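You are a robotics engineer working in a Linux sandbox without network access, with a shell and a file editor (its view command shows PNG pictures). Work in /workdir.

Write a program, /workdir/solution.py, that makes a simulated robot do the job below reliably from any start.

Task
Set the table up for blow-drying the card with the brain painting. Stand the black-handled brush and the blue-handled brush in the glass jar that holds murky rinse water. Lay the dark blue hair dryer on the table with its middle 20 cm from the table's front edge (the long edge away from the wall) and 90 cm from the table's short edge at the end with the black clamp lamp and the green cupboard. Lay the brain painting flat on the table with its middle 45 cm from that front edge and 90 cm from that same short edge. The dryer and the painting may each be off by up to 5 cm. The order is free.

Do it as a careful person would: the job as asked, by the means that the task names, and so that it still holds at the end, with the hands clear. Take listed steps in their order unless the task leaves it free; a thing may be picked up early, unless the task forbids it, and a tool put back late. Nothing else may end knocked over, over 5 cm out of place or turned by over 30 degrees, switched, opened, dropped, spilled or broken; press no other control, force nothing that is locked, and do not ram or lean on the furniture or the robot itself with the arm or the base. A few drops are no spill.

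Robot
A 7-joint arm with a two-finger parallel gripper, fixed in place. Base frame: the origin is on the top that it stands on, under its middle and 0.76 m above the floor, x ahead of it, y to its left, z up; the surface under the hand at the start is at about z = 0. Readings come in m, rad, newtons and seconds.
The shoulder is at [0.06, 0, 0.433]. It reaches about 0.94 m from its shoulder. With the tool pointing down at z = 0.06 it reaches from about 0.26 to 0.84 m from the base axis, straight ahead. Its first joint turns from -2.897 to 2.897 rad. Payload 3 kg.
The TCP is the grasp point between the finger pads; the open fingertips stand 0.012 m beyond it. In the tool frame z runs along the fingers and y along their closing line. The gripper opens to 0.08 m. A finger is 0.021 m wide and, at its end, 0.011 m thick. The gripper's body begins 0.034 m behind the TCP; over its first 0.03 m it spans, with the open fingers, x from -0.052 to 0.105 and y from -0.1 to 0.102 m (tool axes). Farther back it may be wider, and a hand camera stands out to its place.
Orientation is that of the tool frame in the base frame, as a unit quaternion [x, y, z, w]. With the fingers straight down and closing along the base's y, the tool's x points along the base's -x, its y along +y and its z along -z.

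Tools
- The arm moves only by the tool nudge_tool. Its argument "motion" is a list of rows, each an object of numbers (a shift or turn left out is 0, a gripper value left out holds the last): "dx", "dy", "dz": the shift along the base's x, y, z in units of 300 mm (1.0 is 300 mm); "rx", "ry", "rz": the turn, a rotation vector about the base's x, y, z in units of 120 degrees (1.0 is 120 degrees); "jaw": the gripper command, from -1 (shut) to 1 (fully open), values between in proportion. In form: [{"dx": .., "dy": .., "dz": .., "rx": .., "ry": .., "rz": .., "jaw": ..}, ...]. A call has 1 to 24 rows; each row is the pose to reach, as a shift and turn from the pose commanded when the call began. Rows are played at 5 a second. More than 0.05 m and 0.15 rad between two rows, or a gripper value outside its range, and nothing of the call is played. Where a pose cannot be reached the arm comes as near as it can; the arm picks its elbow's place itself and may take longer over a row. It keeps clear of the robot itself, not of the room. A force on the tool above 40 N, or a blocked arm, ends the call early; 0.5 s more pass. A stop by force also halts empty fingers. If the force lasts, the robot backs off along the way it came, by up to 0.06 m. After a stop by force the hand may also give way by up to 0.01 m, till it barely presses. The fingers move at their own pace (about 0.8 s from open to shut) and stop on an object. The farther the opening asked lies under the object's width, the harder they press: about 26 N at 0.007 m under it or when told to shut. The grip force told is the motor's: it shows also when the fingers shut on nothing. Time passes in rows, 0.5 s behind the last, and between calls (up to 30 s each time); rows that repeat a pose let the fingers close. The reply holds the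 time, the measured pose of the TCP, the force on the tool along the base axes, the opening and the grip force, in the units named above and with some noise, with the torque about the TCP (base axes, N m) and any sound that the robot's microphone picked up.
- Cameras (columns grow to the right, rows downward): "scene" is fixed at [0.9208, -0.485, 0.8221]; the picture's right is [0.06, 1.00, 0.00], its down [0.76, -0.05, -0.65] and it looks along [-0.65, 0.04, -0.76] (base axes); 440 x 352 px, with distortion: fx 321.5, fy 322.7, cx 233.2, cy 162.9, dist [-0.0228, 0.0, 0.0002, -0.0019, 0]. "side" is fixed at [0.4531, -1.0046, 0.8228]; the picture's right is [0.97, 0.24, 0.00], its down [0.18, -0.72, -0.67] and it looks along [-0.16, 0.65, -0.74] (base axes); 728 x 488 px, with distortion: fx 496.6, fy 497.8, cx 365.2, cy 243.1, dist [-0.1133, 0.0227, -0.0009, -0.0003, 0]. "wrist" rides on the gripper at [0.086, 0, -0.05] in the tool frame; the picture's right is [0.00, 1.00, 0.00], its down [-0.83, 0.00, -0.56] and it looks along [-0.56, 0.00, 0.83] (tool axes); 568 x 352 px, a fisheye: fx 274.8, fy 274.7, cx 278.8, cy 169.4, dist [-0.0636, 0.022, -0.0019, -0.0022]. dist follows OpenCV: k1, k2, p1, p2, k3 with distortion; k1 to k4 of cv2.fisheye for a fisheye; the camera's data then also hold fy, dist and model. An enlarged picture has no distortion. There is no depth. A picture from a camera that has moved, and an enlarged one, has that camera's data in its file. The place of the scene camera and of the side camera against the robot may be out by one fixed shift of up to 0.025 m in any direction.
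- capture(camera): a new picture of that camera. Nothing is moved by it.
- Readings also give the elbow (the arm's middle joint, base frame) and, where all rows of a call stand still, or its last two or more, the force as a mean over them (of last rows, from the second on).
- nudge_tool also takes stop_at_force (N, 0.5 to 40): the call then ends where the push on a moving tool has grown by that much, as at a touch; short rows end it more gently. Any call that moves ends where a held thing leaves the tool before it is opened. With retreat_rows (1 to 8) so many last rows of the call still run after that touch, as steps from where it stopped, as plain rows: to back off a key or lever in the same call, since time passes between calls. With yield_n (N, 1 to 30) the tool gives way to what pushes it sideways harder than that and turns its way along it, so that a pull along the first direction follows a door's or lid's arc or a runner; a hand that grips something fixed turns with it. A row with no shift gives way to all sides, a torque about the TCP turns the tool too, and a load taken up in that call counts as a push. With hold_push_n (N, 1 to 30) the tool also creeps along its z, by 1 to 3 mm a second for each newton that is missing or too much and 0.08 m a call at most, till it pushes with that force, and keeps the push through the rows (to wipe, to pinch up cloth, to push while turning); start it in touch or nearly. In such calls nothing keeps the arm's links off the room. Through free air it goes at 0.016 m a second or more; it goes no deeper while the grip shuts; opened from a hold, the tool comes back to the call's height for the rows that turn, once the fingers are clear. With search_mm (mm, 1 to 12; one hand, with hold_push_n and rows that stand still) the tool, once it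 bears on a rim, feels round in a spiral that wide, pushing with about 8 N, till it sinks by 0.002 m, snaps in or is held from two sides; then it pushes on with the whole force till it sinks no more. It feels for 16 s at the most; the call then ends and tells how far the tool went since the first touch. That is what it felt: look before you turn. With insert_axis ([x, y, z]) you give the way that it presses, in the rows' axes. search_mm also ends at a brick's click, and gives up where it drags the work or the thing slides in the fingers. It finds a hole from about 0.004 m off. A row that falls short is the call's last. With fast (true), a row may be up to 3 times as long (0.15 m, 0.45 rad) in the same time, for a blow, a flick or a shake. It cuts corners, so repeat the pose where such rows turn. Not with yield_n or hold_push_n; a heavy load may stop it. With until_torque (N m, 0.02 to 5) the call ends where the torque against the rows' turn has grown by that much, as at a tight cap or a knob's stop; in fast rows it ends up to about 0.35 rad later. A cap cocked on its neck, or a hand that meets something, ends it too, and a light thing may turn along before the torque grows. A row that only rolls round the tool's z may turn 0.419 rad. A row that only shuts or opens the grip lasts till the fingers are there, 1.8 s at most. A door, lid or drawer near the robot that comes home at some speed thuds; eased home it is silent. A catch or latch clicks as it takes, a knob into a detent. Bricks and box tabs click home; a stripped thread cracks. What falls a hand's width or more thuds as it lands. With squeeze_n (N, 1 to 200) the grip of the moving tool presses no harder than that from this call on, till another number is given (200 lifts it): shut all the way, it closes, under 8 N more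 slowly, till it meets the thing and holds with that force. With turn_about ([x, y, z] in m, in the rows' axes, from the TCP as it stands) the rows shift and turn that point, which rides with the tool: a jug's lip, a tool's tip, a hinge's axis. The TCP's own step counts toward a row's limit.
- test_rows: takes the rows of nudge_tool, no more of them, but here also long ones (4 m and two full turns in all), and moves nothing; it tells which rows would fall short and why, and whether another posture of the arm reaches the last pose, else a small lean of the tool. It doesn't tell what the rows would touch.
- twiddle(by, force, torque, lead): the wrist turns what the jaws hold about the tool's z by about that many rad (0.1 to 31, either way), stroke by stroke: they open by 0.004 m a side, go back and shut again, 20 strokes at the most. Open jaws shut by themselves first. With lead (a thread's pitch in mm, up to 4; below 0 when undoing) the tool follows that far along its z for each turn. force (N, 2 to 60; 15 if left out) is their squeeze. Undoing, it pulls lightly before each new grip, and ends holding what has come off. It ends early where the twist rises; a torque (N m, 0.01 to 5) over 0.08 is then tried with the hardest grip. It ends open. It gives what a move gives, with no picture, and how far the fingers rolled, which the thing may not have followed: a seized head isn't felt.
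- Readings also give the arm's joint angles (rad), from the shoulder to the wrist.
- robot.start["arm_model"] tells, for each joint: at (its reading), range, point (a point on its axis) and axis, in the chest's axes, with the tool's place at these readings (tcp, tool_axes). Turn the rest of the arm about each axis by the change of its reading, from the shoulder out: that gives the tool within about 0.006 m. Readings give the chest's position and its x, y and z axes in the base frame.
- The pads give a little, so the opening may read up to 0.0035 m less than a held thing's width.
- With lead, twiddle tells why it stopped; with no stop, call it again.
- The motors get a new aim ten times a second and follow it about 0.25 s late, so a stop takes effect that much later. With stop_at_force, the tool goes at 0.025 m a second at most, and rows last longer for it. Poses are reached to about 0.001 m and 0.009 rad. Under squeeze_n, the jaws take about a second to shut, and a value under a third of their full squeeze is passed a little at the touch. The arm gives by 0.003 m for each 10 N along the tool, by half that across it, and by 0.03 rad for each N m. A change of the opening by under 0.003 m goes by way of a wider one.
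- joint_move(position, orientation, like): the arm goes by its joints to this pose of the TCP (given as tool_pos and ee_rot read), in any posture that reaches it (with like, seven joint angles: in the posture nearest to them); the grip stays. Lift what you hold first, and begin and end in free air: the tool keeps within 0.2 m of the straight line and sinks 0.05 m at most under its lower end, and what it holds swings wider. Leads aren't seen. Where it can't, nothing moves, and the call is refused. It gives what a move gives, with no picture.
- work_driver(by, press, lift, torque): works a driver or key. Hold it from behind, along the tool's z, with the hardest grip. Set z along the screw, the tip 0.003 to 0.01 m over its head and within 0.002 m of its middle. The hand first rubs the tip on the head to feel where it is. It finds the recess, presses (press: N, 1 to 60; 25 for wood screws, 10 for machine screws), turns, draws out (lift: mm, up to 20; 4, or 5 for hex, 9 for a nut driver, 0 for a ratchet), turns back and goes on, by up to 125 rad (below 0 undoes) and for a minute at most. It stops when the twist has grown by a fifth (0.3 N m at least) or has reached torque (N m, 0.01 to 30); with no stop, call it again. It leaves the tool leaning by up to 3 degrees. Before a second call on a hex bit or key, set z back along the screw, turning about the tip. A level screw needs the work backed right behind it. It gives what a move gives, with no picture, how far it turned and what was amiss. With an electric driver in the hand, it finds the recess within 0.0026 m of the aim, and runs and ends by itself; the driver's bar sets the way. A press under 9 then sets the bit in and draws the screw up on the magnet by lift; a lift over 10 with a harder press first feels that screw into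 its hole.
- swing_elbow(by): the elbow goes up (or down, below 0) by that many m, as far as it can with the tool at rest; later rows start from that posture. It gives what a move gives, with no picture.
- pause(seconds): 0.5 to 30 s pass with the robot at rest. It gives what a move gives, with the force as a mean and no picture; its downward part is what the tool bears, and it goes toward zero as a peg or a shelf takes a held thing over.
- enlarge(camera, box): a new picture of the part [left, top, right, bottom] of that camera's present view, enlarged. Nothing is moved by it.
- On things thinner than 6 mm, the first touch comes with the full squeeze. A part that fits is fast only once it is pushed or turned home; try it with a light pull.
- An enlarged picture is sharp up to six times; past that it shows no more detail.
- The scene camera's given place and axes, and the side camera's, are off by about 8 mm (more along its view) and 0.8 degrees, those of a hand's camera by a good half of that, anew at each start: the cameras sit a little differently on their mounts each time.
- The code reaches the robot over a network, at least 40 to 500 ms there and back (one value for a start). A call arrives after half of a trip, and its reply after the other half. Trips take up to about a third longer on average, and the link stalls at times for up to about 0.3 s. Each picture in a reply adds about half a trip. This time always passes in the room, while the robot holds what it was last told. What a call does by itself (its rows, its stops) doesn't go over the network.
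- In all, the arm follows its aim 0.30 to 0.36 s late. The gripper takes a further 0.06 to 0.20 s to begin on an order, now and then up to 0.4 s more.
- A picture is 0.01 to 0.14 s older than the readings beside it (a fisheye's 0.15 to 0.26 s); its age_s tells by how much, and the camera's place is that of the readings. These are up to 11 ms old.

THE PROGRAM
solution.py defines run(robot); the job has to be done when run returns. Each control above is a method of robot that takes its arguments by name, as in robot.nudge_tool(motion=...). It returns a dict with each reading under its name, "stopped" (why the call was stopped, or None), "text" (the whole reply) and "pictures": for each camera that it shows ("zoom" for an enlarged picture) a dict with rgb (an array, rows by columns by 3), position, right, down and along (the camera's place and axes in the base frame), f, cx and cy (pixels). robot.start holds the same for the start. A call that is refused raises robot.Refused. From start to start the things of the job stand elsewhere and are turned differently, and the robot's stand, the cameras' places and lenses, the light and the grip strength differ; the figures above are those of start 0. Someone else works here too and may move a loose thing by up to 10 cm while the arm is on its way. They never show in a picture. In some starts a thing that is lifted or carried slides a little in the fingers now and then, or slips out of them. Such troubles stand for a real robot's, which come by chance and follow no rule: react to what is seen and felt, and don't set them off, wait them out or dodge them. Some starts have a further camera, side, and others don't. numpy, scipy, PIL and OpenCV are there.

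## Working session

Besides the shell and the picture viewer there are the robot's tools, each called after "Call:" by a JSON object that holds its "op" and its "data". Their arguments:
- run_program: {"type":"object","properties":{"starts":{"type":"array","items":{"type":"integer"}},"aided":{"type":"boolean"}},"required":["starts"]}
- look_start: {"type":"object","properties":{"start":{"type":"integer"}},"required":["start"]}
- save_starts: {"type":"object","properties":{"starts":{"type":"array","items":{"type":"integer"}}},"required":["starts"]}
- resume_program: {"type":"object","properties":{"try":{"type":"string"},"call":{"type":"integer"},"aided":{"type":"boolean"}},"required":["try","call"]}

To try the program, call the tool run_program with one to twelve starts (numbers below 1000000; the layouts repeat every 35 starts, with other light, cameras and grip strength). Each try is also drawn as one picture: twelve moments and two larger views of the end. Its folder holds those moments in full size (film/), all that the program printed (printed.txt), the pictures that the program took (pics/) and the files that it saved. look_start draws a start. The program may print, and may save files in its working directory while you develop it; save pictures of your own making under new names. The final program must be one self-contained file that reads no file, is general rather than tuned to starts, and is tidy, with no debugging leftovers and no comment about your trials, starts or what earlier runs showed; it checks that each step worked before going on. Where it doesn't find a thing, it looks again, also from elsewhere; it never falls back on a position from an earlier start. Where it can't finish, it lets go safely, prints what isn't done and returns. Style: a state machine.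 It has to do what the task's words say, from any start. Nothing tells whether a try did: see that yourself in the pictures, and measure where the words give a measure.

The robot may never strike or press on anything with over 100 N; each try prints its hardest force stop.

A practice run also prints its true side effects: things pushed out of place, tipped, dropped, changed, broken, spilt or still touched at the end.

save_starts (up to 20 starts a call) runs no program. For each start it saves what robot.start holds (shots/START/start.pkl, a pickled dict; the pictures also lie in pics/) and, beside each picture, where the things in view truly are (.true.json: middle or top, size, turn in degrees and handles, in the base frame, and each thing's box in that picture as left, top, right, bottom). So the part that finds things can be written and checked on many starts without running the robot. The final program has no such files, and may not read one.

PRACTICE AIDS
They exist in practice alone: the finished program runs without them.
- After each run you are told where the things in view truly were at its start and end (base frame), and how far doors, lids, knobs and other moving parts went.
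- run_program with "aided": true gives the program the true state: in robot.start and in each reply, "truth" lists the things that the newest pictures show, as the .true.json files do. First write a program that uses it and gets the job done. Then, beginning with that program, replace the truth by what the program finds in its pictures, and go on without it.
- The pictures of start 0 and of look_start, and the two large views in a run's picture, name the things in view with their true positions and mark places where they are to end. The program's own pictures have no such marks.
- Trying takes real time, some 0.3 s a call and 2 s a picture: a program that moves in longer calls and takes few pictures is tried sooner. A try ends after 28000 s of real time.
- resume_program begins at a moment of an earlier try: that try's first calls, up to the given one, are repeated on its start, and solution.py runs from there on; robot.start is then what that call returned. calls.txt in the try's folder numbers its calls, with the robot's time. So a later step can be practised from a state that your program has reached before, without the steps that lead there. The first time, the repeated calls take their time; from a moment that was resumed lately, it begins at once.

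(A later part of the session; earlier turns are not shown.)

```bash
cd /workdir; cat dev/sight.py
```

```text
"""Sets the table up for blow-drying the brain painting.

A state machine finds the table's edges, surveys the table with the wrist camera, stands the two brushes in the jar,
lays the hair dryer at its place and slides the painting to its place. Each step is checked, and the job ends with a
survey that sees everything done.
"""
import itertools
from dataclasses import dataclass, replace
from enum import Enum, auto
from functools import partial

import cv2
import numpy as np
from scipy.optimize import least_squares
from scipy.spatial.distance import cdist
from scipy.spatial.transform import Rotation

UP = np.array([0.0, 0.0, 1.0])
FLAT = np.array([1.0, 1.0, 0.0])
CIRCLE = np.radians(np.arange(0, 360, 15))
WOOD = np.array([125.0, 95.0, 71.0])
UNSEEN = -1000.0


def heading(angle):
    return np.stack([np.cos(angle), np.sin(angle), np.zeros_like(angle, float)], -1)


def about_z(angle):
    ahead = heading(angle)
    return np.stack([ahead, np.cross(UP, ahead), np.broadcast_to(UP, ahead.shape)], -1)


def unit(vector):
    return vector / np.linalg.norm(vector, axis=-1, keepdims=True)


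def wrap(angle):
    return (angle + np.pi) % (2 * np.pi) - np.pi


def span(half, step):
    return np.arange(-round(half / step), round(half / step) + 1) * step


def plane(centre, yaw, half_length, half_width, step):
    """Points of a level grid: columns run along the yaw, rows across it."""
    return (centre + span(half_length, step)[None, :, None] * heading(yaw)
            + span(half_width, step)[:, None, None] * heading(yaw + np.pi / 2))


class View:
    """A picture, balanced on the colour of the wood, and the camera that took it."""

    def __init__(self, picture, error=np.zeros(6)):
        """The error of the camera's pose is a shift and a turn in its own axes."""
        self.lens = picture
        axes = np.array([picture[key] for key in ("right", "down", "along")], float)
        self.place = picture["position"] + error[:3] @ axes
        self.axes = Rotation.from_rotvec(error[3:]).as_matrix() @ axes
        rgb = picture["rgb"].astype(np.float32)
        red, green, blue = np.moveaxis(rgb, -1, 0)
        wood = (red > 1.1 * green) & (green > 1.1 * blue) & (red > 50)
        gain = WOOD / np.median(rgb[wood], 0) if wood.mean() > 0.1 else 1.0
        self.rgb = (rgb * gain).astype(np.float32)

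    def hide(self, points, limit=1.3):
        """Blank out the convex hull of the points."""
        pixels = self.pixels(points, limit)
        if (pixels != UNSEEN).all():
            cv2.fillConvexPoly(self.rgb, cv2.convexHull(pixels.astype(np.int32)), (np.nan,) * 3)

    def hide_own_hand(self, position, rotation, opening):
        outline = np.array([(x, opening / 2 + y, z) for x in (-0.013, 0.013) for y, z in (
            (-0.003, 0.015), (0.014, 0.015), (-0.003, -0.04), (0.03, -0.014), (0.04, -0.04))])
        palm = np.array([(x, y, z) for x in (-0.02, 0.02) for y in (0.0, 0.05, 0.11) for z in (-0.032, -0.06)])
        for part, side in itertools.product((outline, palm), (1, -1)):
            self.hide(position + (part * [1, side, 1]) @ rotation.T, limit=np.pi)

    def hide_spheres(self, spheres):
        for centre, radius in zip(spheres[:, :3], spheres[:, 3]):
            ray = unit(centre - self.place)
            across = unit(np.cross(ray, self.axes[0]))
            self.hide(centre + radius * heading(CIRCLE) @ [across, np.cross(ray, across), ray])

    def pixels(self, points, limit=1.0):
        x, y, z = np.moveaxis((points - self.place) @ self.axes.T, -1, 0)
        lens, k = self.lens, self.lens.get("dist")
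        radius = np.hypot(x, y) + 1e-9
        angle = np.arctan2(radius, z)
        if lens.get("model") == "fisheye":
            square = angle ** 2
            scale = angle * (1 + square * (k[0] + square * (k[1] + square * (k[2] + square * k[3])))) / radius
            a, b = x * scale, y * scale
        else:
            a, b = x / np.maximum(z, 0.01), y / np.maximum(z, 0.01)
            if k is not None:
                square = np.minimum(a * a + b * b, 2.0)
                scale = 1 + square * (k[0] + square * (k[1] + square * k[4]))
                a, b = (a * scale + 2 * k[2] * a * b + k[3] * (square + 2 * a * a),
                        b * scale + 2 * k[3] * a * b + k[2] * (square + 2 * b * b))
        pixels = np.stack([lens["cx"] + lens["f"] * a, lens["cy"] + lens.get("fy", lens["f"]) * b], -1)
        pixels[angle > limit] = UNSEEN
        return pixels.astype(np.float32)

    def sample(self, image, points):
        """The values of an image, laid over the picture, at a table of points; NaN where they are not in it."""
        return cv2.remap(image, self.pixels(points), None, cv2.INTER_LINEAR, borderValue=(np.nan,) * 3)

    def colours(self, points):
        return self.sample(self.rgb, points)


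def shade(colours):
    """Logarithmic brightness, zero for bare wood."""
    return np.log((colours.mean(-1) + 15) / (WOOD.mean() + 15)).astype(np.float32)


def smooth(image, sigma):
    """Gaussian blur that leaves out, and keeps, the unseen pixels."""
    seen = np.isfinite(image).astype(np.float32)
    blurred = cv2.GaussianBlur(np.nan_to_num(image), (0, 0), sigma) / (cv2.GaussianBlur(seen, (0, 0), sigma) + 1e-6)
    return np.where(seen > 0, blurred, np.nan).astype(np.float32)


def camera_error(views, centre, trusted=()):
    """The error of pose, common to the views, that best makes the table's stains coincide in all and trusted ones."""
    step, half = 0.002, 0.45
    grid = plane(centre, 0.0, half, half, step)
    everyone = [*views, *trusted]
    maps = [shade(view.colours(grid)) for view in everyone]
    inside = [cv2.erode(np.isfinite(image).astype(np.uint8), np.ones((25, 25))) for image in maps]
    maps = [np.nan_to_num(128 + 400 * (smooth(image, 1) - smooth(image, 6)), nan=128).clip(0, 255).astype(np.uint8)
            for image in maps]
    matches = []
    for a, b in itertools.combinations(range(len(everyone)), 2):
        marks = cv2.goodFeaturesToTrack(maps[a], 150, 0.02, 10, mask=inside[a] & inside[b])
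        if a >= len(views) or marks is None:
            continue
        found, tracked, residue = cv2.calcOpticalFlowPyrLK(maps[a], maps[b], marks, None, winSize=(21, 21), maxLevel=3)
        good = (tracked[:, 0] > 0) & (residue[:, 0] < 13) & (np.linalg.norm(found - marks, axis=-1)[:, 0] < 30)
        matches += [((a, b), np.column_stack([pair * step, [0, 0]])) for pair in np.hstack([marks, found])[good]]
    if len(matches) < 60:
        return None
    seen_by, stains = (np.array(column) for column in zip(*matches))
    places, axes = (np.array([getattr(view, name) for view in everyone])[seen_by] for name in ("place", "axes"))
    rays = np.einsum("npij,npj->npi", axes, grid[0, 0] + stains - places)
    suspect = seen_by[..., None] < len(views)

    def gaps(error):
        origin = places + suspect * (error[:3] @ axes)
        turned = np.where(suspect, rays @ Rotation.from_rotvec(error[3:]).as_matrix(), rays)
        ray = np.einsum("npi,npij->npj", turned, axes)
        hit = origin - ray * (origin[..., 2:] / ray[..., 2:])
        return np.append((hit[:, 0] - hit[:, 1])[:, :2], 0.1 * error)

    fit = least_squares(gaps, np.zeros(6))
    for scale in (0.01, 0.003, 0.001):
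        fit = least_squares(gaps, fit.x, loss="cauchy", f_scale=scale)
    return fit.x if np.median(np.abs(fit.fun)) < 0.001 else None


def ramp(value, zero, one):
    return np.clip((value - zero) / (one - zero), 0.0, 1.0)


def average(values, axis=-1, unseen=0.0):
    """Mean of the seen values; `unseen` where there are none."""
    seen = np.isfinite(values).sum(axis)
    return np.where(seen > 0, np.nansum(values, axis) / np.maximum(seen, 1), unseen)


class Chart:
    """Values laid out on a level grid."""

    def __init__(self, area, height, step):
        centre, self.yaw, half_length, half_width = area
        self.step = step
        self.grid = plane(centre * FLAT + height * UP, self.yaw, half_length, half_width, step)
        self.map = np.full(self.grid.shape[:2], np.nan, np.float32)

    def paint(self, views, feature):
        """Fill the chart with a feature of the views' colours; near and steep views count most."""
        total, weights = 0.0, 0.0
        for view in views:
            values = feature(view.colours(self.grid))
            rays = view.place - self.grid
            detail = view.lens["f"] * rays[..., 2] ** 2 / np.linalg.norm(rays, axis=-1) ** 3
            weight = np.isfinite(values) * detail ** 2
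            total, weights = total + weight * np.nan_to_num(values), weights + weight
        self.map[weights > 0] = (total / (weights + 1e-9))[weights > 0]
        return self

    def under(self, poses, x, y, unseen=0.0):
        """The values at the points (x, y) of a thing's own frame, for each of its poses (x, y, yaw)."""
        origin = (poses[:, :2] - self.grid[0, 0, :2]) @ about_z(self.yaw)[:2, :2]
        turn = np.exp(1j * (poses[:, 2:] - self.yaw))
        at = ((origin[:, :1] + 1j * origin[:, 1:] + turn * (x + 1j * y)) / self.step).astype(np.complex64)
        values = cv2.remap(self.map, at.real.copy(), at.imag.copy(), cv2.INTER_LINEAR, borderValue=np.nan)
        return np.where(np.isnan(values), np.float32(unseen), values)

    def ridge(self, poses, x):
        """How far the values on a thing's axis stand out from those a brush's width to either side."""
        left, right = (self.under(poses, x, side) for side in (-0.008, 0.008))
        return self.under(poses, x, 0.0) - 0.7 * np.maximum(left, right) - 0.3 * np.minimum(left, right)


@dataclass
class Sighting:
    place: np.ndarray
    yaw: float
    score: float
    side: int = 1


def best_fit(score, trials, steps):
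    """The best of the trials, refined on ever finer grids, and its score."""
    scores = np.concatenate([score(trials[i:i + 8000]) for i in range(0, len(trials), 8000)])
    best = trials[np.argsort(-scores)[:20]]
    steps = np.array(list(itertools.product((0, -1, 1), repeat=len(steps)))) * steps
    for scale in (1, 1, 0.5, 0.5, 0.25, 0.25, 0.12):
        trials = best[:, None] + scale * steps
        scores = score(trials.reshape(-1, best.shape[1])).reshape(len(best), -1)
        best = trials[np.arange(len(best)), scores.argmax(1)]
    return best[scores.max(1).argmax()], scores.max()


def best_pose(score, seeds, yaws, shift, turn, least):
    """The pose on the table that scores best, if it scores at least so much."""
    if not len(seeds):
        return None
    poses = np.column_stack([np.repeat(seeds, len(yaws), 0), np.tile(yaws, len(seeds))])
    (x, y, yaw), best = best_fit(score, poses, (shift, shift, turn))
    return Sighting(np.array([x, y, 0.0]), wrap(yaw), best) if best >= least else None


@dataclass(frozen=True)
class Brush:
    """A brush's ends are measured towards its bristles, from a point of its handle just behind the ferrule."""
    name: str
    butt: float
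    tip: float
    blue: bool

    @property
    def length(self):
        return self.tip - self.butt

    def resembles(self, tint):
        return ramp(tint, 0.1, 0.5) if self.blue else ramp(tint, 0.5, 0.15)


BRUSHES = (Brush("blue-handled brush", -0.099, 0.069, True), Brush("black-handled brush", -0.129, 0.063, False))
FERRULE = (0.015, 0.049)
BARREL_X = np.array([-0.113, -0.08, -0.05, -0.03, -0.01, 0.01, 0.03, 0.08, 0.105, 0.12])
BARREL_RADIUS = np.array([0.019, 0.0225, 0.026, 0.03, 0.036, 0.0405, 0.043, 0.045, 0.043, 0.03])
BARREL_HEIGHT = 0.0445
DRYER_HANDLE = np.array([[0.047, -0.03, -0.004], [0.068, -0.145, -0.03]])
JAR_RADIUS, JAR_MOUTH, JAR_HEIGHT, WATER_HEIGHT = 0.04, 0.035, 0.105, 0.057
CARD_SIDE = 0.10


def lacquer(colours):
    """Black or navy lacquer, with its lettering and highlights rubbed out; shadows on the wood stay brown."""
    plain = cv2.morphologyEx(np.nan_to_num(colours, nan=255.0), cv2.MORPH_OPEN, np.ones((5, 5)))
    red, blue = plain[..., 0], plain[..., 2]
    return ramp(red + 2.2 * np.maximum(red - blue, 0), 115, 65) + 0 * colours[..., 0]


def navy(colours):
    red, green, blue = np.moveaxis(colours, -1, 0)
    return ramp(blue - np.maximum(red, green), 3, 14)


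def metal(colours):
    red, _, blue = np.moveaxis(colours, -1, 0)
    return ramp(blue, 72, 115) * ramp(np.abs(red - blue - 12), 40, 25)


def murk(colours):
    red, green, blue = np.moveaxis(colours + 1, -1, 0)
    return ramp(red / green, 1.29, 1.22) * ramp(green / blue, 1.0, 1.06)


def hair(colours):
    """Bristles are dark, or have taken the colour of the rinse water."""
    _, green, blue = np.moveaxis(colours, -1, 0)
    return np.maximum(ramp(green, 85, 50), murk(colours) * ramp(blue / (green + 1), 0.9, 0.82))


def find_brush(views, area, brush):
    """A dark handle of the brush's colour, a bright ferrule and bristles in one line; unlike the cord, it ends."""
    dark, blue, bright, hairy = (Chart(area, 0.004, 0.00125).paint(views, feature)
                                 for feature in (lacquer, navy, metal, hair))
    shaft = np.linspace(brush.butt + 0.008, FERRULE[0] - 0.003, 16)
    lettering = (shaft > -0.06) & (shaft < -0.01)
    arc = np.exp(1j * np.linspace(-1.1, 1.1, 9))

    def match(poses):
        handle = dark.ridge(poses, shaft)
        handle[:, lettering] = np.maximum(handle[:, lettering], bright.ridge(poses, shaft[lettering]))
        whole = dark.under(poses, shaft[~lettering], 0.0).mean(1)
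        ferrule = bright.ridge(poses, np.linspace(FERRULE[0] + 0.002, FERRULE[1] - 0.002, 6)).mean(1)
        bristles = hairy.under(poses, np.linspace(FERRULE[1] + 0.004, brush.tip - 0.006, 2), 0.0).mean(1)
        beyond = np.min([np.ptp(dark.under(poses, brush.butt - reach * arc.real, reach * arc.imag), 1)
                         for reach in (0.01, 0.018, 0.026)], 0)
        colour = brush.resembles(blue.under(poses, shaft[2:], 0.0).mean(1))
        return (colour * whole * handle.mean(1).clip(0) ** 0.8 * ferrule.clip(0) ** 0.5 * (0.5 + 0.5 * bristles)
                * (1 - (0.2 if brush.blue else 0.45) * ramp(beyond, 0.25, 0.6)))

    lines = (dark.map - smooth(dark.map, 5) > 0.2) & (dark.map > 0.6)
    seeds = dark.grid[::3, ::3, :2][lines[::3, ::3]]
    return best_pose(match, seeds, np.radians(np.arange(0, 360, 4)), 0.002, 0.03, least=0.42)


def find_cord(views, area):
    """Points along the long, thin, black things on the table."""
    dark = Chart(area, 0.005, 0.002).paint(views, lambda colours: ramp(colours.max(-1), 75, 45))
    disc = cv2.getStructuringElement(cv2.MORPH_ELLIPSE, (9, 9))
    thin = cv2.morphologyEx(np.nan_to_num(dark.map), cv2.MORPH_TOPHAT, disc)
    ends = np.round(9 * heading(CIRCLE[:12])[:, :2]).astype(int)
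    strokes = [cv2.line(np.zeros((19, 19), np.uint8), (9 + end).tolist(), (9 - end).tolist(), 1) for end in ends]
    lines = np.max([cv2.morphologyEx(thin, cv2.MORPH_OPEN, stroke) for stroke in strokes], 0) > 0.45
    _, labels, boxes, _ = cv2.connectedComponentsWithStats(cv2.dilate(lines.astype(np.uint8), np.ones((3, 3))))
    lines &= np.hypot(boxes[:, 2], boxes[:, 3])[labels] * dark.step > 0.075
    return dark.grid[::2, ::2][lines[::2, ::2]]


def on_and_beside(view, image, rows):
    """An image's values at straight rows of points in space, and a brush's width to their sides."""
    across = 0.007 * unit(np.cross(rows[:, -1] - rows[:, 0], rows[:, 0] - view.place))[:, None]
    left, middle, right = (view.sample(image, rows + side * across) for side in (-1, 0, 1))
    return middle, 0.7 * np.fmax(left, right) + 0.3 * np.fmin(left, right)


def find_held(view, grip, axes, brush, ahead):
    """How far a held brush has swung from the first axis towards the second, and how far its tip is from the grip.

    Where the handle is in front of something dark, only its hue, the ferrule and the bristles tell.
    """
    dark, blue, bright = lacquer(view.rgb), navy(view.rgb), metal(view.rgb)
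    x = np.arange(brush.butt - 0.026, brush.tip - 0.003, 0.004)
    handle, ferrule, bristles = (np.digitize(x, (brush.butt, *FERRULE)) == part for part in (1, 2, 3))

    def match(trials):
        swing, offset, slide = trials.T
        along = (x - brush.tip + ahead + slide[:, None])[..., None] * (heading(swing)[:, None, :2] @ axes)
        rows = grip + offset[:, None, None] * axes[1] + along
        on, beside = on_and_beside(view, dark, rows)
        hue, shine = (np.subtract(*on_and_beside(view, image, rows)).clip(0) for image in (blue, bright))
        line = on - beside
        evidence = np.select([handle, ferrule, bristles],
                             [np.fmax(line, hue * brush.blue) + on - 1, shine - line.clip(0), line.clip(0)],
                             default=-line.clip(0))
        oddness = 0.1 * np.abs(swing) + 0.1 * (offset / 0.006) ** 2 + np.abs(slide)
        return np.nansum(evidence, 1) / handle.sum() - oddness

    trials = itertools.product(span(1.2, 0.03), span(0.006, 0.003), np.arange(0.02, brush.length, 0.008) - ahead)
    (swing, _, slide), score = best_fit(match, np.array(list(trials)), (0.015, 0.0015, 0.004))
    return (swing, ahead + slide) if score > 0.2 else None


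def find_standing(views, jar, brush):
    """The ends of a handle of the brush's colour that all views show rising out of the jar."""
    maps = [(view, lacquer(view.rgb), cv2.dilate(np.nan_to_num(navy(view.rgb)), np.ones((3, 3)))) for view in views]

    def axis(trials):
        foot = jar + np.column_stack([trials[:, :2], np.full(len(trials), 0.008)])
        return foot, unit(jar + np.column_stack([trials[:, 2:], np.full(len(trials), JAR_HEIGHT)]) - foot)

    def match(trials):
        foot, direction = axis(trials)
        handles = foot[:, None] + np.linspace(0.08, brush.length - 0.01, 12)[:, None] * direction[:, None]
        on, beside = np.stack([average(np.array(on_and_beside(view, dark, handles))) for view, dark, _ in maps], 1)
        tint = np.median([average(view.sample(blue, handles)) for view, _, blue in maps], 0)
        inside = np.linalg.norm(trials.reshape(-1, 2, 2), axis=-1).max(1) < JAR_MOUTH
        return inside * on.min(0) ** 2 * (on - beside).mean(0) * brush.resembles(tint)

    feet, mouths = (plane(0.0, 0.0, JAR_MOUTH, JAR_MOUTH, step)[..., :2].reshape(-1, 2) for step in (0.011, 0.003))
    trials = np.hstack([np.repeat(feet, len(mouths), 0), np.tile(mouths, (len(feet), 1))])
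    best, score = best_fit(match, trials, (0.006, 0.006, 0.002, 0.002))
    (foot,), (direction,) = axis(best[None])
    return np.array([foot, foot + brush.length * direction]) if score > 0.2 else None


def find_dryer(views, area):
    """The middle of the dryer's barrel, its yaw from nozzle to rear, and the side that its handle is on."""
    def plastic(colours):
        red, _, blue = np.moveaxis(smooth(colours, 0.6), -1, 0)
        return ramp(red, 100, 60) * ramp(blue - 0.75 * red, -2, 2)

    dark = Chart(area, BARREL_HEIGHT, 0.002).paint(views, plastic)
    x = np.linspace(-0.11, 0.10, 15)
    radius = np.interp(x, BARREL_X, BARREL_RADIUS)
    grip = DRYER_HANDLE[0] + np.linspace(0.3, 0.95, 6)[:, None] * (DRYER_HANDLE[1] - DRYER_HANDLE[0])

    def outline(margin, side):
        ends = np.array([-0.012, 0.0, 0.012])
        return (np.concatenate([x, x, grip[:, 0] - 0.015 - margin, grip[:, 0] + 0.015 + margin,
                                [BARREL_X[0] - margin] * 3, [BARREL_X[-1] + margin] * 3]),
                np.concatenate([radius + margin, -radius - margin, side * grip[:, 1], side * grip[:, 1], ends, ends]))

    def match(poses, side):
        inside = sum(dark.under(poses, *outline(-margin, side), unseen=0.3) for margin in (0.003, 0.011))
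        outside = sum(dark.under(poses, *outline(margin, side), unseen=0.3) for margin in (0.003, 0.011))
        return (inside - outside).mean(1) / 2

    seeds = dark.grid[::3, ::3, :2][smooth(dark.map, 8)[::3, ::3] > 0.85]
    yaws = np.radians(np.arange(0, 360, 8))
    found = {side: best_pose(partial(match, side=side), seeds, yaws, 0.004, 0.06, least=0.45) for side in (1, -1)}
    return max((replace(sighting, side=side) for side, sighting in found.items() if sighting),
               key=lambda sighting: sighting.score, default=None)


def find_jar(views, area, doubt=0.0):
    """A thin dark rim above opaque olive water, which may glare; with some doubt if it is off the area's middle."""
    def thin_line(colours):
        level = shade(colours)
        closed = cv2.morphologyEx(np.nan_to_num(level), cv2.MORPH_CLOSE, np.ones((5, 5)))
        return ramp(closed - level, 0.03, 0.3)

    def murk_or_glare(colours):
        return np.maximum(murk(colours), ramp(colours.min(-1), 190, 220))

    rim = Chart(area, JAR_HEIGHT, 0.0015).paint(views, thin_line)
    surface = Chart(area, WATER_HEIGHT, 0.003).paint(views, murk_or_glare)
    bottom = Chart(area, 0.015, 0.003).paint(views, murk)
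    ring = np.exp(2j * np.pi * np.arange(36) / 36)

    def circle(chart, poses, radius):
        values = chart.under(poses, radius * ring.real, radius * ring.imag, np.nan)
        return np.nansum(values, 1) / np.maximum(np.isfinite(values).sum(1), 0.7 * len(ring))

    def match(poses):
        within, on, beyond = (circle(rim, poses, JAR_MOUTH + offset) for offset in (-0.005, 0.0, 0.005))
        top, base = (circle(chart, poses, 0.012) + circle(chart, poses, 0.024) for chart in (surface, bottom))
        trust = 1 - doubt * ramp(np.linalg.norm(poses[:, :2] - area[0][:2], axis=1), 0.01, 0.02)
        return trust * (on - (within + beyond) / 2).clip(0) * ramp(top, 0.0, 1.2) * ramp(base, -0.2, 1.0)

    return best_pose(match, surface.grid[..., :2][smooth(surface.map, 5) > 0.4], np.zeros(1), 0.0015, 0.0, least=0.3)


def find_card(views, area):
    """The beige square with a line drawing in its middle."""
    def beige(colours):
        red, green, blue = np.moveaxis(cv2.dilate(np.nan_to_num(colours), np.ones((3, 3))) + 1, -1, 0)
        return ramp(green, 125, 155) * ramp(red / blue, 1.1, 1.2) * ramp(red / green, 1.02, 1.07) + 0 * colours[..., 0]

    paper = Chart(area, 0.001, 0.002).paint(views, beige)
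    along = np.linspace(-1, 1, 8, endpoint=False)
    square = np.concatenate([(along + 1j) * 1j ** k for k in range(4)])

    def border(poses, half):
        return paper.under(poses, half * square.real, half * square.imag).mean(1)

    def match(poses):
        inside = np.mean([border(poses, half) for half in (0.015, 0.03, 0.042, CARD_SIDE / 2 - 0.002)], 0)
        return inside - (border(poses, CARD_SIDE / 2 + 0.004) + border(poses, CARD_SIDE / 2 + 0.01)) / 2

    seeds = paper.grid[::2, ::2, :2][smooth(paper.map, 10)[::2, ::2] > 0.3]
    return best_pose(match, seeds, np.radians(np.arange(0, 90, 6)), 0.003, 0.05, least=0.4)


def table_direction(views):
    """The direction from the robot's foot to the dryer, the one large navy thing; roughly along the table."""
    grid = plane(BARREL_HEIGHT * UP, 0.0, 1.15, 1.15, 0.006)
    votes = 0.0
    for view in views:
        red, green, blue = np.moveaxis(view.colours(grid), -1, 0)
        dark_blue = (blue > 1.4 * np.maximum(red, green) + 2) & (blue < 80)
        votes += cv2.GaussianBlur(dark_blue.astype(np.float32), (0, 0), 6)
    votes[np.linalg.norm(grid * FLAT, axis=-1) < 0.33] = 0
    x, y, _ = grid.reshape(-1, 3)[votes.argmax()]
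    return np.arctan2(y, x) if votes.max() > 0.1 else None


def find_edge(views, area, turns):
    """The table's edge that runs along the area, with the table to its left.

    On the table all views show the same texture at the same place; beyond the edge, where the floor lies deeper,
    they differ.
    """
    centre, yaw, half_length, half_width = area
    alike, border = (Chart((centre, yaw, half_length + 0.1, half_width + 0.15), 0.0, 0.002) for _ in range(2))
    tones = [np.log(smooth(view.colours(alike.grid), 1.0) + 15) for view in views]
    grain = np.array([np.tanh((tone - smooth(tone, 4)).mean(-1) / 0.03) for tone in tones])
    count, power = np.isfinite(grain).sum(0), np.nansum(grain ** 2, 0)
    shared, total = (cv2.GaussianBlur(image.astype(np.float32), (0, 0), 2)
                     for image in (np.nansum(grain, 0) ** 2 - power, (count - 1) * power))
    steps = np.array([ramp(np.linalg.norm(np.gradient(tone, axis=0), axis=-1), 0.0, 0.04) for tone in tones])
    alike.map[count >= 2] = (shared / (total + 1e-3))[count >= 2]
    border.map[count >= 2] = np.exp(average(np.log(steps + 0.05), 0))[count >= 2]
    along = span(half_length, 0.01)
    x, depth = (axis.ravel() for axis in np.meshgrid(along, np.arange(0.008, 0.06, 0.01)))

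    def match(poses):
        sides = np.nan_to_num(alike.under(poses, x, depth, np.nan) - alike.under(poses, x, -depth, np.nan)).mean(1)
        return sides * border.under(poses, along, 0.0).mean(1)

    seeds = (centre + span(half_width, 0.002)[:, None] * heading(yaw + np.pi / 2))[:, :2]
    return best_pose(match, seeds, yaw + turns, 0.001, 0.003 * (len(turns) > 1), least=0.2)
```

```bash
cd /workdir; sed -n 1,480p dev/job.py
```

```text
from sight import *
# BEGIN
DOWN = np.diag([-1.0, 1.0, -1.0])
CAMERA = np.array([0.086, 0.0, -0.05])
CAMERA_TILT = np.radians(30)
PINCH = np.array([0.0, 0.0, 0.009])
OPEN, BRUSH_OPENING = 0.08, 0.026
FETCH_OPENINGS = (0.018, 0.012, 0.007)
PINCH_ROLL = np.radians(15)
LIMB_RADIUS, EASY_REACH = 0.07, 0.78
FOREARM = ((0.0, 0.0), (0.0, 0.06), (0.07, 0.06), (0.13, 0.04), (0.19, 0.015), (0.25, 0.0), (0.31, 0.0), (0.37, 0.0))
HAND = np.array([[(-0.02, -0.103, -0.075), (0.02, 0.103, -0.034)],
                 [(-0.028, -0.1, -0.12), (0.028, 0.1, -0.075)],
                 [(-0.043, -0.08, -0.11), (0.043, 0.08, -0.06)],
                 [(-0.054, -0.03, -0.083), (-0.02, 0.03, -0.047)],
                 [(0.02, -0.014, -0.085), (0.112, 0.014, -0.051)],
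                 [(-0.045, -0.045, -0.23), (0.045, 0.045, -0.12)]])
FINGER = np.array([[(-0.0105, 0.0, -0.015), (0.0105, 0.013, 0.012)],
                   [(-0.0105, 0.0, -0.034), (0.0105, 0.026, -0.015)]])
PLATE = np.array([(-0.19, -0.11, 0.07), (0.125, -0.11, 0.07), (0.125, 0.195, 0.07), (-0.19, 0.195, 0.07)])
COLUMN = np.array([(0.06, 0.0, z, 0.09) for z in np.linspace(0.14, 0.45, 6)])
MAST = np.array([(-0.17, 0.175, z, 0.025) for z in np.linspace(0.12, 0.92, 17)])
NOTHING = np.zeros((0, 4))


class Failure(Exception):
    """A step did not work out."""


def combinations(*ranges):
    return np.array(list(itertools.product(*ranges)), float).T


def tool(yaw, tilt=0.0, flip=0.0, roll=0.0):
    """Tool rotations with the fingers tilted from straight down towards the yaw; the camera trails unless flipped."""
    yaw, tilt, flip, roll = np.broadcast_arrays(yaw, tilt, flip, roll)
    return Rotation.from_euler("ZXY", np.stack([yaw, roll, -tilt], -1)).as_matrix() @ about_z(np.pi * flip) @ DOWN


def spheres(start, end, radius, count):
    """A row of spheres (x, y, z, radius), the form in which all obstacles are kept."""
    return np.column_stack([np.linspace(start, end, count), np.broadcast_to(radius, count)])


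def placed(shape, position, rotation):
    """A shape of spheres at a pose, or at each of an array of poses."""
    centres = position[..., None, :] + shape[:, :3] @ np.swapaxes(rotation, -1, -2)
    return np.concatenate([centres, np.broadcast_to(shape[:, 3:], (*centres.shape[:-1], 1))], -1)


def as_seen(shape, sighting):
    return placed(shape, sighting.place, about_z(sighting.yaw))


def gap(shapes, obstacles):
    """The least distance of each shape from the obstacles."""
    flat = shapes.reshape(-1, 4)
    distances = (cdist(flat[:, :3], obstacles[:, :3]) - obstacles[:, 3]).min(1, initial=1.0) - flat[:, 3]
    return distances.reshape(shapes.shape[:-1]).min(-1, initial=1.0)


def hand_gap(positions, rotations, boxes, obstacles):
    """The least distance of the hand's boxes from the obstacles, at each pose."""
    local = (obstacles[..., :3] - positions[..., None, :]) @ rotations
    distances = [np.linalg.norm(local - local.clip(low, high), axis=-1) for low, high in boxes]
    return (np.min(distances, 0) - obstacles[..., 3]).min(-1, initial=1.0)


def hand_height(positions, rotations, boxes):
    """The height of the lowest corner of the hand's boxes, at each pose."""
    return positions[:, 2] + (boxes * rotations[:, None, None, 2]).min(2).sum(2).min(1)


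def finger_boxes(opening):
    finger = FINGER + [0.0, opening / 2, 0.0]
    return np.concatenate([finger, np.sort(finger * [1, -1, 1], 1)])


def hand_boxes(opening):
    return np.concatenate([HAND, finger_boxes(opening)])


def pinching(spots, rotations, opening):
    """Tool positions with the fingertips on the table, on either side of a brush that lies at the spot."""
    corners = combinations((-0.008, 0.008), (-opening / 2 - 0.008, opening / 2 + 0.008), [0.013])
    height = -(rotations[..., 2, :] @ corners).min(-1, keepdims=True)
    return spots * FLAT + 0.004 * UP + (height - 0.004) / rotations[..., 2, 2:] * rotations[..., 2]


def looking_over(positions, rotations):
    """Tool positions from which the wrist camera sees the whole of a brush that is to be pinched."""
    return positions + 0.13 * UP + 0.05 * rotations[..., 0] * FLAT


class Kinematics:
    """The arm's model, for arrays of postures."""

    def __init__(self, start):
        model = start["arm_model"]
        chest, frame = np.array(start["chest position"]), np.array(start["chest axes"])
        self.zero = np.array(model["at"])
        self.low, self.high = np.array(model["range"]).T
        self.pivots = chest + model["point"] @ frame
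        self.axes = unit(model["axis"] @ frame)
        self.tcp = chest + model["tcp"] @ frame
        self.tool = Rotation.from_matrix((model["tool_axes"] @ frame).T).as_matrix()

    def forward(self, joints):
        rotation, shift = np.tile(np.eye(3), (len(joints), 1, 1)), np.zeros((len(joints), 3))
        pivots, axes = [], []
        for pivot, axis, angle in zip(self.pivots, self.axes, (joints - self.zero).T):
            pivots.append(rotation @ pivot + shift)
            axes.append(rotation @ axis)
            rotation = rotation @ Rotation.from_rotvec(angle[:, None] * axis).as_matrix()
            shift = pivots[-1] - rotation @ pivot
        return rotation @ self.tcp + shift, rotation @ self.tool, np.stack(pivots, 1), np.stack(axes, 1)

    def solve(self, positions, rotations, joints, steps=30):
        """Postures near the given ones that reach the poses, and whether they do."""
        low, high = self.low + 0.06, self.high - 0.06
        for _ in range(steps):
            at, facing, pivots, axes = self.forward(joints)
            error = np.hstack([positions - at, 0.3 * Rotation.from_matrix(rotations @ facing.mT).as_rotvec()])
            jacobian = np.concatenate([np.cross(axes, at[:, None] - pivots), 0.3 * axes], 2)
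            for _ in range(2):
                step = (jacobian @ np.linalg.solve(jacobian.mT @ jacobian + 3e-4 * np.eye(6), error[..., None]))[..., 0]
                jacobian = jacobian * ~((joints <= low) & (step < 0) | (joints >= high) & (step > 0))[..., None]
            joints = np.clip(joints + step / np.maximum(np.abs(step).max(1, keepdims=True) / 0.4, 1), low, high)
        return joints, np.linalg.norm(error, axis=1) < 0.002

    def seeds(self, positions, rotations, swing):
        """Elbow-up postures that face the poses, with the elbow swung aside."""
        azimuth = np.arctan2(*(positions - self.pivots[0]).T[1::-1])
        yaw = np.arctan2(-rotations[:, 0, 1], rotations[:, 1, 1])
        middle = (self.low[6] + self.high[6]) / 2
        return np.column_stack(np.broadcast_arrays(
            azimuth - 0.8 * swing, 0.4, swing, 1.8, 0.0, 0.8, middle + wrap(azimuth - yaw - middle)))

    def strain(self, joints):
        """A cost for being near a joint's limit, leaning back, stretched out or swung aside."""
        room = np.minimum(joints - self.low, self.high - joints)
        return (3 * (0.3 - room).clip(0).sum(1) + 3 * (-0.8 - joints[:, 1]).clip(0) + 2 * (0.8 - joints[:, 3]).clip(0)
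                + 0.3 * np.abs(joints[:, 2]))

    def limbs(self, joints):
        """Spheres along the arm: the wide elbow, the forearm with its bulge on one side, and the wrist."""
        at, facing, pivots, axes = self.forward(joints)
        centres = np.stack([pivots[:, 2] - 0.06 * axes[:, 2],
                            *(pivots[:, 3] + side * axes[:, 3] for side in (-0.045, 0.045)),
                            *(pivots[:, 5] - back * axes[:, 4] + side * axes[:, 5] for back, side in FOREARM),
                            *(at - back * facing[:, :, 2] for back in (0.1, 0.17, 0.23))], 1)
        return np.concatenate([centres, np.full((*centres.shape[:2], 1), LIMB_RADIUS)], -1)


class Arm:
    """The robot's motions, with its latest readings."""

    def __init__(self, robot):
        self.robot = robot
        self.read(robot.start)

    def read(self, reply):
        self.position = np.array(reply["tool_pos"])
        self.rotation = Rotation.from_quat(reply["ee_rot"]).as_matrix()
        self.joints = np.array(reply["joint angles"])
        self.opening = reply["opening"]
        self.at_rest = False
        return reply.get("stopped")

    def play(self, position, rotation, step, **options):
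        """Move along a straight line; the reason if the motion was stopped."""
        shift, turn = position - self.position, Rotation.from_matrix(rotation @ self.rotation.T).as_rotvec()
        count = int(max(np.linalg.norm(shift) / step, np.linalg.norm(turn) / (4 * step))) + 1
        row = np.concatenate([shift / 0.3, turn / np.radians(120)]) / count
        for done in range(0, count, 22):
            rows = np.minimum(np.arange(1, min(count - done, 22) + 3), min(count - done, 22))[:, None] * row
            motion = [dict(zip(("dx", "dy", "dz", "rx", "ry", "rz"), values)) for values in rows.tolist()]
            stopped = self.read(self.robot.nudge_tool(motion=motion, **options))
            if stopped:
                return stopped
        return None

    def move(self, position, rotation=None, step=0.03, **options):
        stopped = self.play(position, self.rotation if rotation is None else rotation, step, **options)
        if stopped or np.linalg.norm(position - self.position) > 0.015:
            raise Failure(f"a motion ended early ({stopped or 'out of reach'})")

    def feel(self, position, force, slack, step=0.012):
        """Move gently till the position or a touch; a touch that comes early is felt for a second time."""
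        for _ in range(2):
            self.play(position, self.rotation, step, stop_at_force=force)
            if np.linalg.norm(position - self.position) < slack:
                return
        raise Failure("the hand met something on its way")

    def touch_down(self, position):
        """Set the fingertips on the table, which they should meet at the position."""
        if self.position[2] > position[2] + 0.015:
            self.feel(position + 0.012 * UP, 4, 0.004)
        self.feel(position - 0.003 * UP, 3, 0.0055, step=0.001)

    def swing(self, position, rotation, joints):
        stopped = self.read(self.robot.joint_move(
            position=position.tolist(), orientation=Rotation.from_matrix(rotation).as_quat().tolist(),
            like=joints.tolist()))
        if stopped:
            raise Failure(f"a motion ended early ({stopped})")

    def grip(self, opening):
        """Set the opening, a second time if a stop has halted the fingers."""
        for _ in range(2):
            if not self.read(self.robot.nudge_tool(motion=[{"jaw": 2 * opening / OPEN - 1}] * 3)):
                return

    def settle(self):
        if not self.at_rest:
            self.read(self.robot.pause(seconds=0.5))
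        self.at_rest = True


class Eyes:
    """The wrist and scene cameras, corrected by their errors of pose once these are known."""

    def __init__(self, robot, arm):
        self.robot, self.arm = robot, arm
        self.wrist_error = self.scene_error = np.zeros(6)

    def shoot(self, zoom=False):
        """A wrist picture with the hand's state."""
        self.arm.settle()
        if zoom:
            lens = self.robot.start["pictures"]["wrist"]
            box = np.tile([lens["cx"], lens["cy"]], 2) + lens["f"] * np.array([-0.55, -0.55, 0.55, 0.45])
            picture = self.robot.enlarge(camera="wrist", box=box.astype(int).tolist())["pictures"]["zoom"]
        else:
            picture = self.robot.capture(camera="wrist")["pictures"]["wrist"]
        return picture, self.arm.position, self.arm.rotation, self.arm.opening

    def develop(self, shot):
        view = View(shot[0], self.wrist_error)
        view.hide_own_hand(*shot[1:])
        return view

    def wrist(self, zoom=False):
        return self.develop(self.shoot(zoom))

    def overview(self):
        return View(self.robot.start["pictures"]["scene"], self.scene_error)

    def scene(self, centre, radius):
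        """The scene camera's enlarged view of a region, without the hand and its nearer finger."""
        self.arm.settle()
        whole = self.overview()
        pixel, half = whole.pixels(centre[None])[0], whole.lens["f"] * radius / np.linalg.norm(centre - whole.place)
        box = np.concatenate([pixel - half, pixel + half]).clip(0, np.tile(whole.rgb.shape[1::-1], 2))
        reply = self.robot.enlarge(camera="scene", box=box.astype(int).tolist())
        view = View(reply["pictures"]["zoom"], self.scene_error)
        side = np.sign((view.place - self.arm.position) @ self.arm.rotation[:, 1])
        for low, high in np.concatenate([HAND, (FINGER + [0.0, self.arm.opening / 2, 0.0]) * [1, side, 1]]):
            view.hide(self.arm.position + combinations(*zip(low, high)).T @ self.arm.rotation.T)
        return view


@dataclass
class Table:
    """Its frame runs from the corner at the lamp's end along the front edge (x) and towards the wall (y)."""
    corner: np.ndarray
    yaw: float

    def point(self, local):
        return self.corner + local @ about_z(self.yaw).T

    def local(self, points):
        return (points - self.corner) @ about_z(self.yaw)


DRYER_GOAL, CARD_GOAL = np.array([0.90, 0.20, 0.0]), np.array([0.90, 0.45, 0.0])
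DRYER_MIDDLE = np.array([0.0, -0.065, 0.0])
DRYER_GRIP = np.array([-0.033, 0.0, BARREL_HEIGHT])
WALL_SIDE = ((0.85, 0.1), (0.85, 0.27), (0.81, 0.44), (0.745, 0.62), (0.745, 0.75))
LAMP_HEAD = ((0.43, 0.675, 0.42), (0.55, 0.675, 0.42))


def brush_shape(brush, radius):
    return spheres((brush.butt, 0.0, 0.004), (brush.tip, 0.0, 0.004), radius, 32)


def dryer_shape(side):
    x = np.linspace(-0.1, 0.085, 14)
    barrel = spheres((x[0], 0, 0), (x[-1], 0, 0), np.interp(x, BARREL_X, BARREL_RADIUS) + 0.001, len(x))
    return np.vstack([barrel, spheres(*DRYER_HANDLE, 0.02, 7)]) * [1, side, 1, 1] + [0, 0, BARREL_HEIGHT, 0]


class Scene:
    """What has been seen of the table and the things on it; None or absent where a thing has not been found."""

    def __init__(self):
        self.table = self.jar = self.dryer = self.card = None
        self.lying, self.standing, self.cord = {}, {}, NOTHING

    def fixtures(self):
        """The robot's plate, column and mast, and the lamps and things along the wall."""
        rows = [COLUMN, MAST, *(spheres(a, b, 0.03, 12) for a, b in zip(PLATE, np.roll(PLATE, 1, 0)))]
        if self.table:
            rows += [spheres(*self.table.point([(0.2, *row), (1.4, *row)]), 0.1, 16) for row in WALL_SIDE]
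            rows.append(spheres(*self.table.point(LAMP_HEAD), 0.075, 5))
        return np.vstack(rows)

    def jar_spheres(self):
        if not self.jar:
            return NOTHING
        rim = np.column_stack([JAR_MOUTH * heading(CIRCLE) + (JAR_HEIGHT - 0.005) * UP, np.full(len(CIRCLE), 0.005)])
        return np.vstack([rim, spheres(0 * UP, 0.07 * UP, JAR_RADIUS, 6)]) + [*self.jar.place, 0]

    def standing_spheres(self):
        return np.vstack([NOTHING, *(spheres(*ends, 0.005, 20) for ends in self.standing.values())])

    def dryer_spheres(self):
        return as_seen(dryer_shape(self.dryer.side), self.dryer) if self.dryer else NOTHING

    def lying_spheres(self, brushes, radius):
        return np.vstack([NOTHING, *(as_seen(brush_shape(brush, radius), self.lying[brush]) for brush in brushes)])

    def flat_spheres(self, but=None):
        """The room around the card and the lying brushes."""
        card = [*self.card.place, 0.07] if self.card else NOTHING
        return np.vstack([card, self.lying_spheres(self.lying.keys() - {but}, 0.04)])

    def touches_cord(self, brush):
        """Whether the cord lies at the brush, or where the fingers would come down beside it."""
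        fingers = as_seen(np.array([[brush.butt + 0.045, 0.0, 0.004, 0.03]]), self.lying[brush])
        return gap(np.vstack([self.lying_spheres([brush], 0.016), fingers]), self.cord) < 0

    def obstacles(self, with_dryer=True):
        return np.vstack([self.fixtures(), self.jar_spheres(), self.standing_spheres(),
                          self.dryer_spheres() if with_dryer else NOTHING])

    def dryer_is_placed(self, tolerance):
        if not self.dryer:
            return False
        middle = self.dryer.place + about_z(self.dryer.yaw) @ (self.dryer.side * DRYER_MIDDLE)
        return np.linalg.norm(self.table.local(middle) - DRYER_GOAL) < tolerance

    def card_is_placed(self, tolerance):
        return bool(self.card) and np.linalg.norm(self.table.local(self.card.place) - CARD_GOAL) < tolerance

    def remaining(self, tolerance):
        """The parts of the job that are not seen to be done."""
        parts = {f"the {brush.name} does not stand in the jar": brush in self.standing for brush in BRUSHES}
        parts["the hair dryer is not at its place"] = self.dryer_is_placed(tolerance)
        parts["the brain painting is not at its place"] = self.card_is_placed(tolerance)
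        return [part for part, done in parts.items() if not done]


@dataclass
class Path:
    """Tool poses to pass through, the posture for the first, and the parameters that they were made from."""
    positions: np.ndarray
    rotations: np.ndarray
    joints: np.ndarray
    choice: np.ndarray


@dataclass
class Hold:
    """A brush in the fingers: how far its tip is ahead of them, and in which direction of the tool's frame."""
    brush: Brush
    ahead: float
    direction: np.ndarray

    @property
    def tip(self):
        return PINCH + self.ahead * self.direction

    def spheres(self):
        return spheres(self.tip, self.tip - self.brush.length * self.direction, 0.005, 12)

    def sweep(self):
        """The room that the brush can take up if it swings and slides in the fingers."""
        return np.array([[*PINCH, self.ahead + 0.02]])


class Planner:
    """Chooses the cheapest of many candidate motions that the arm can make without touching anything."""

    def __init__(self, kinematics, arm, scene):
        self.kinematics, self.arm, self.scene = kinematics, arm, scene
        self.random = np.random.default_rng(0)
        self.variety = 0.0

    def clearance(self, joints, opening, obstacles):
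        positions, rotations, _, _ = self.kinematics.forward(joints)
        limbs = self.kinematics.limbs(joints)
        return np.min([hand_gap(positions, rotations, hand_boxes(opening), obstacles), gap(limbs, obstacles),
                       hand_height(positions, rotations, HAND) + 0.003, limbs[..., 2].min(1) - LIMB_RADIUS], 0)

    def can_pinch(self, spots, rotation):
        """Whether the arm could come to take a brush at each of the spots."""
        rotations = np.tile(rotation, (len(spots), 1, 1))
        positions = pinching(spots, rotations, BRUSH_OPENING)
        joints, reached = self.kinematics.solve(positions, rotations, self.kinematics.seeds(positions, rotations, 0.0))
        return reached & (self.clearance(joints, BRUSH_OPENING, self.scene.obstacles()) > 0.015)

    def free_end(self, goal):
        """How far the hand can go straight towards a goal before the arm comes close to a fixture."""
        arm, positions = self.arm, np.linspace(self.arm.position, goal, 9)
        joints, _ = self.kinematics.solve(positions, np.tile(arm.rotation, (9, 1, 1)), np.tile(arm.joints, (9, 1)))
        room = self.clearance(joints, arm.opening, self.scene.fixtures())
        return positions[np.cumprod(room > min(room[0] - 0.003, 0.005)).sum() - 1]

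    def best_path(self, choices, costs, positions, rotations, opening, obstacles, margin=0.008):
        """The positions and rotations are lists of waypoints, each with one entry per candidate."""
        positions, rotations = np.stack(positions, 1), np.stack(rotations, 1)
        costs = costs + self.variety * self.random.random(len(costs))
        order = np.argsort(costs)[:min(np.isfinite(costs).sum(), 2400)]
        best, lowest = None, np.inf
        for begin in range(0, len(order), 120):
            if costs[order[begin]] + 1 > lowest:
                break
            index, swing = combinations(order[begin:begin + 120], (0.0, -0.7, 0.7))
            index = index.astype(int)
            seeds = self.kinematics.seeds(positions[index, 0], rotations[index, 0], swing)
            first = joints = self.kinematics.solve(positions[index, 0], rotations[index, 0], seeds)[0]
            strain = np.zeros(len(index))
            for k in range(positions.shape[1]):
                joints, reached = self.kinematics.solve(positions[index, k], rotations[index, k], joints, steps=8)
                free = reached & (self.clearance(joints, opening, obstacles) > margin)
                strain = np.maximum(strain, self.kinematics.strain(joints))
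                index, first, joints, strain = index[free], first[free], joints[free], strain[free]
                if not len(index):
                    break
            else:
                total = costs[index] + strain + 0.15 * np.linalg.norm(first - self.arm.joints, axis=1)
                if total.min() < lowest:
                    lowest, pick = total.min(), index[total.argmin()]
                    best = Path(positions[pick], rotations[pick], first[total.argmin()], choices[:, pick])
        return best

    def carrying_room(self, hold, positions, rotations, obstacles):
        """The room around a brush on its way: it stays over the table, and no nearer to the jar than at the ends."""
        brush = placed(hold.spheres(), positions, rotations)
        from_jar = gap(placed(hold.sweep(), positions, rotations), self.scene.jar_spheres())
        return np.min([gap(brush, obstacles), brush[..., 2].min(1) - 0.05,
                       self.scene.table.local(brush[..., :3].mean(1))[:, 1] + 0.02,
                       from_jar - min(from_jar[0], from_jar[-1], 0.04) + 0.04], 0)

    def route(self, goal, hold):
        """Postures from the present one to the goal, in a line that bulges away from obstacles if it has to."""
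        line = np.linspace(self.arm.joints, goal, 17)
        positions, rotations, _, _ = self.kinematics.forward(line)
        bulge = np.sqrt(np.sin(np.linspace(0, np.pi, len(line))))[:, None]
        aside = (0, -0.08, 0.08, -0.16, 0.16)
        detours = combinations(aside, aside, (0, 0.06, 0.12, 0.2, -0.06)).T
        obstacles = self.scene.obstacles()
        best, widest = None, 0.005
        for detour in sorted(detours, key=np.linalg.norm):
            joints = line
            if detour.any():
                joints, _ = self.kinematics.solve(positions + bulge * detour, rotations, line, steps=8)
            at, facing, _, _ = self.kinematics.forward(joints)
            room = np.minimum(self.clearance(joints, self.arm.opening, obstacles),
                              hand_height(at, facing, hand_boxes(OPEN)) - 0.06)
            if hold:
                room = np.minimum(room, self.carrying_room(hold, at, facing, obstacles))
            if room[1:-1].min() > widest:
                widest = room[1:-1].min()
                stride = int(np.clip(14 / (np.abs(goal - line[0]).max() + 0.01), 2, 4 if detour.any() else 16))
                best = joints[stride:-1:stride]
            if best is not None and widest > min(0.04, room[0], room[-1]) - 0.005:
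                break
        if best is None:
            raise Failure("there is no free way for the arm")
        return best

    def viewpoint(self, spot, distance, yaws, slant):
        """A pose from which the wrist camera looks at the spot, about that far off the vertical."""
        yaw, off = choices = combinations(yaws, np.radians([0, -15, 15, -30, 30]))
        sight = heading(yaw) * np.sin(slant + off)[:, None] - UP * np.cos(slant + off)[:, None]
        rotations = tool(yaw, slant + off - CAMERA_TILT)
        positions = spot - distance * sight - rotations @ CAMERA
```

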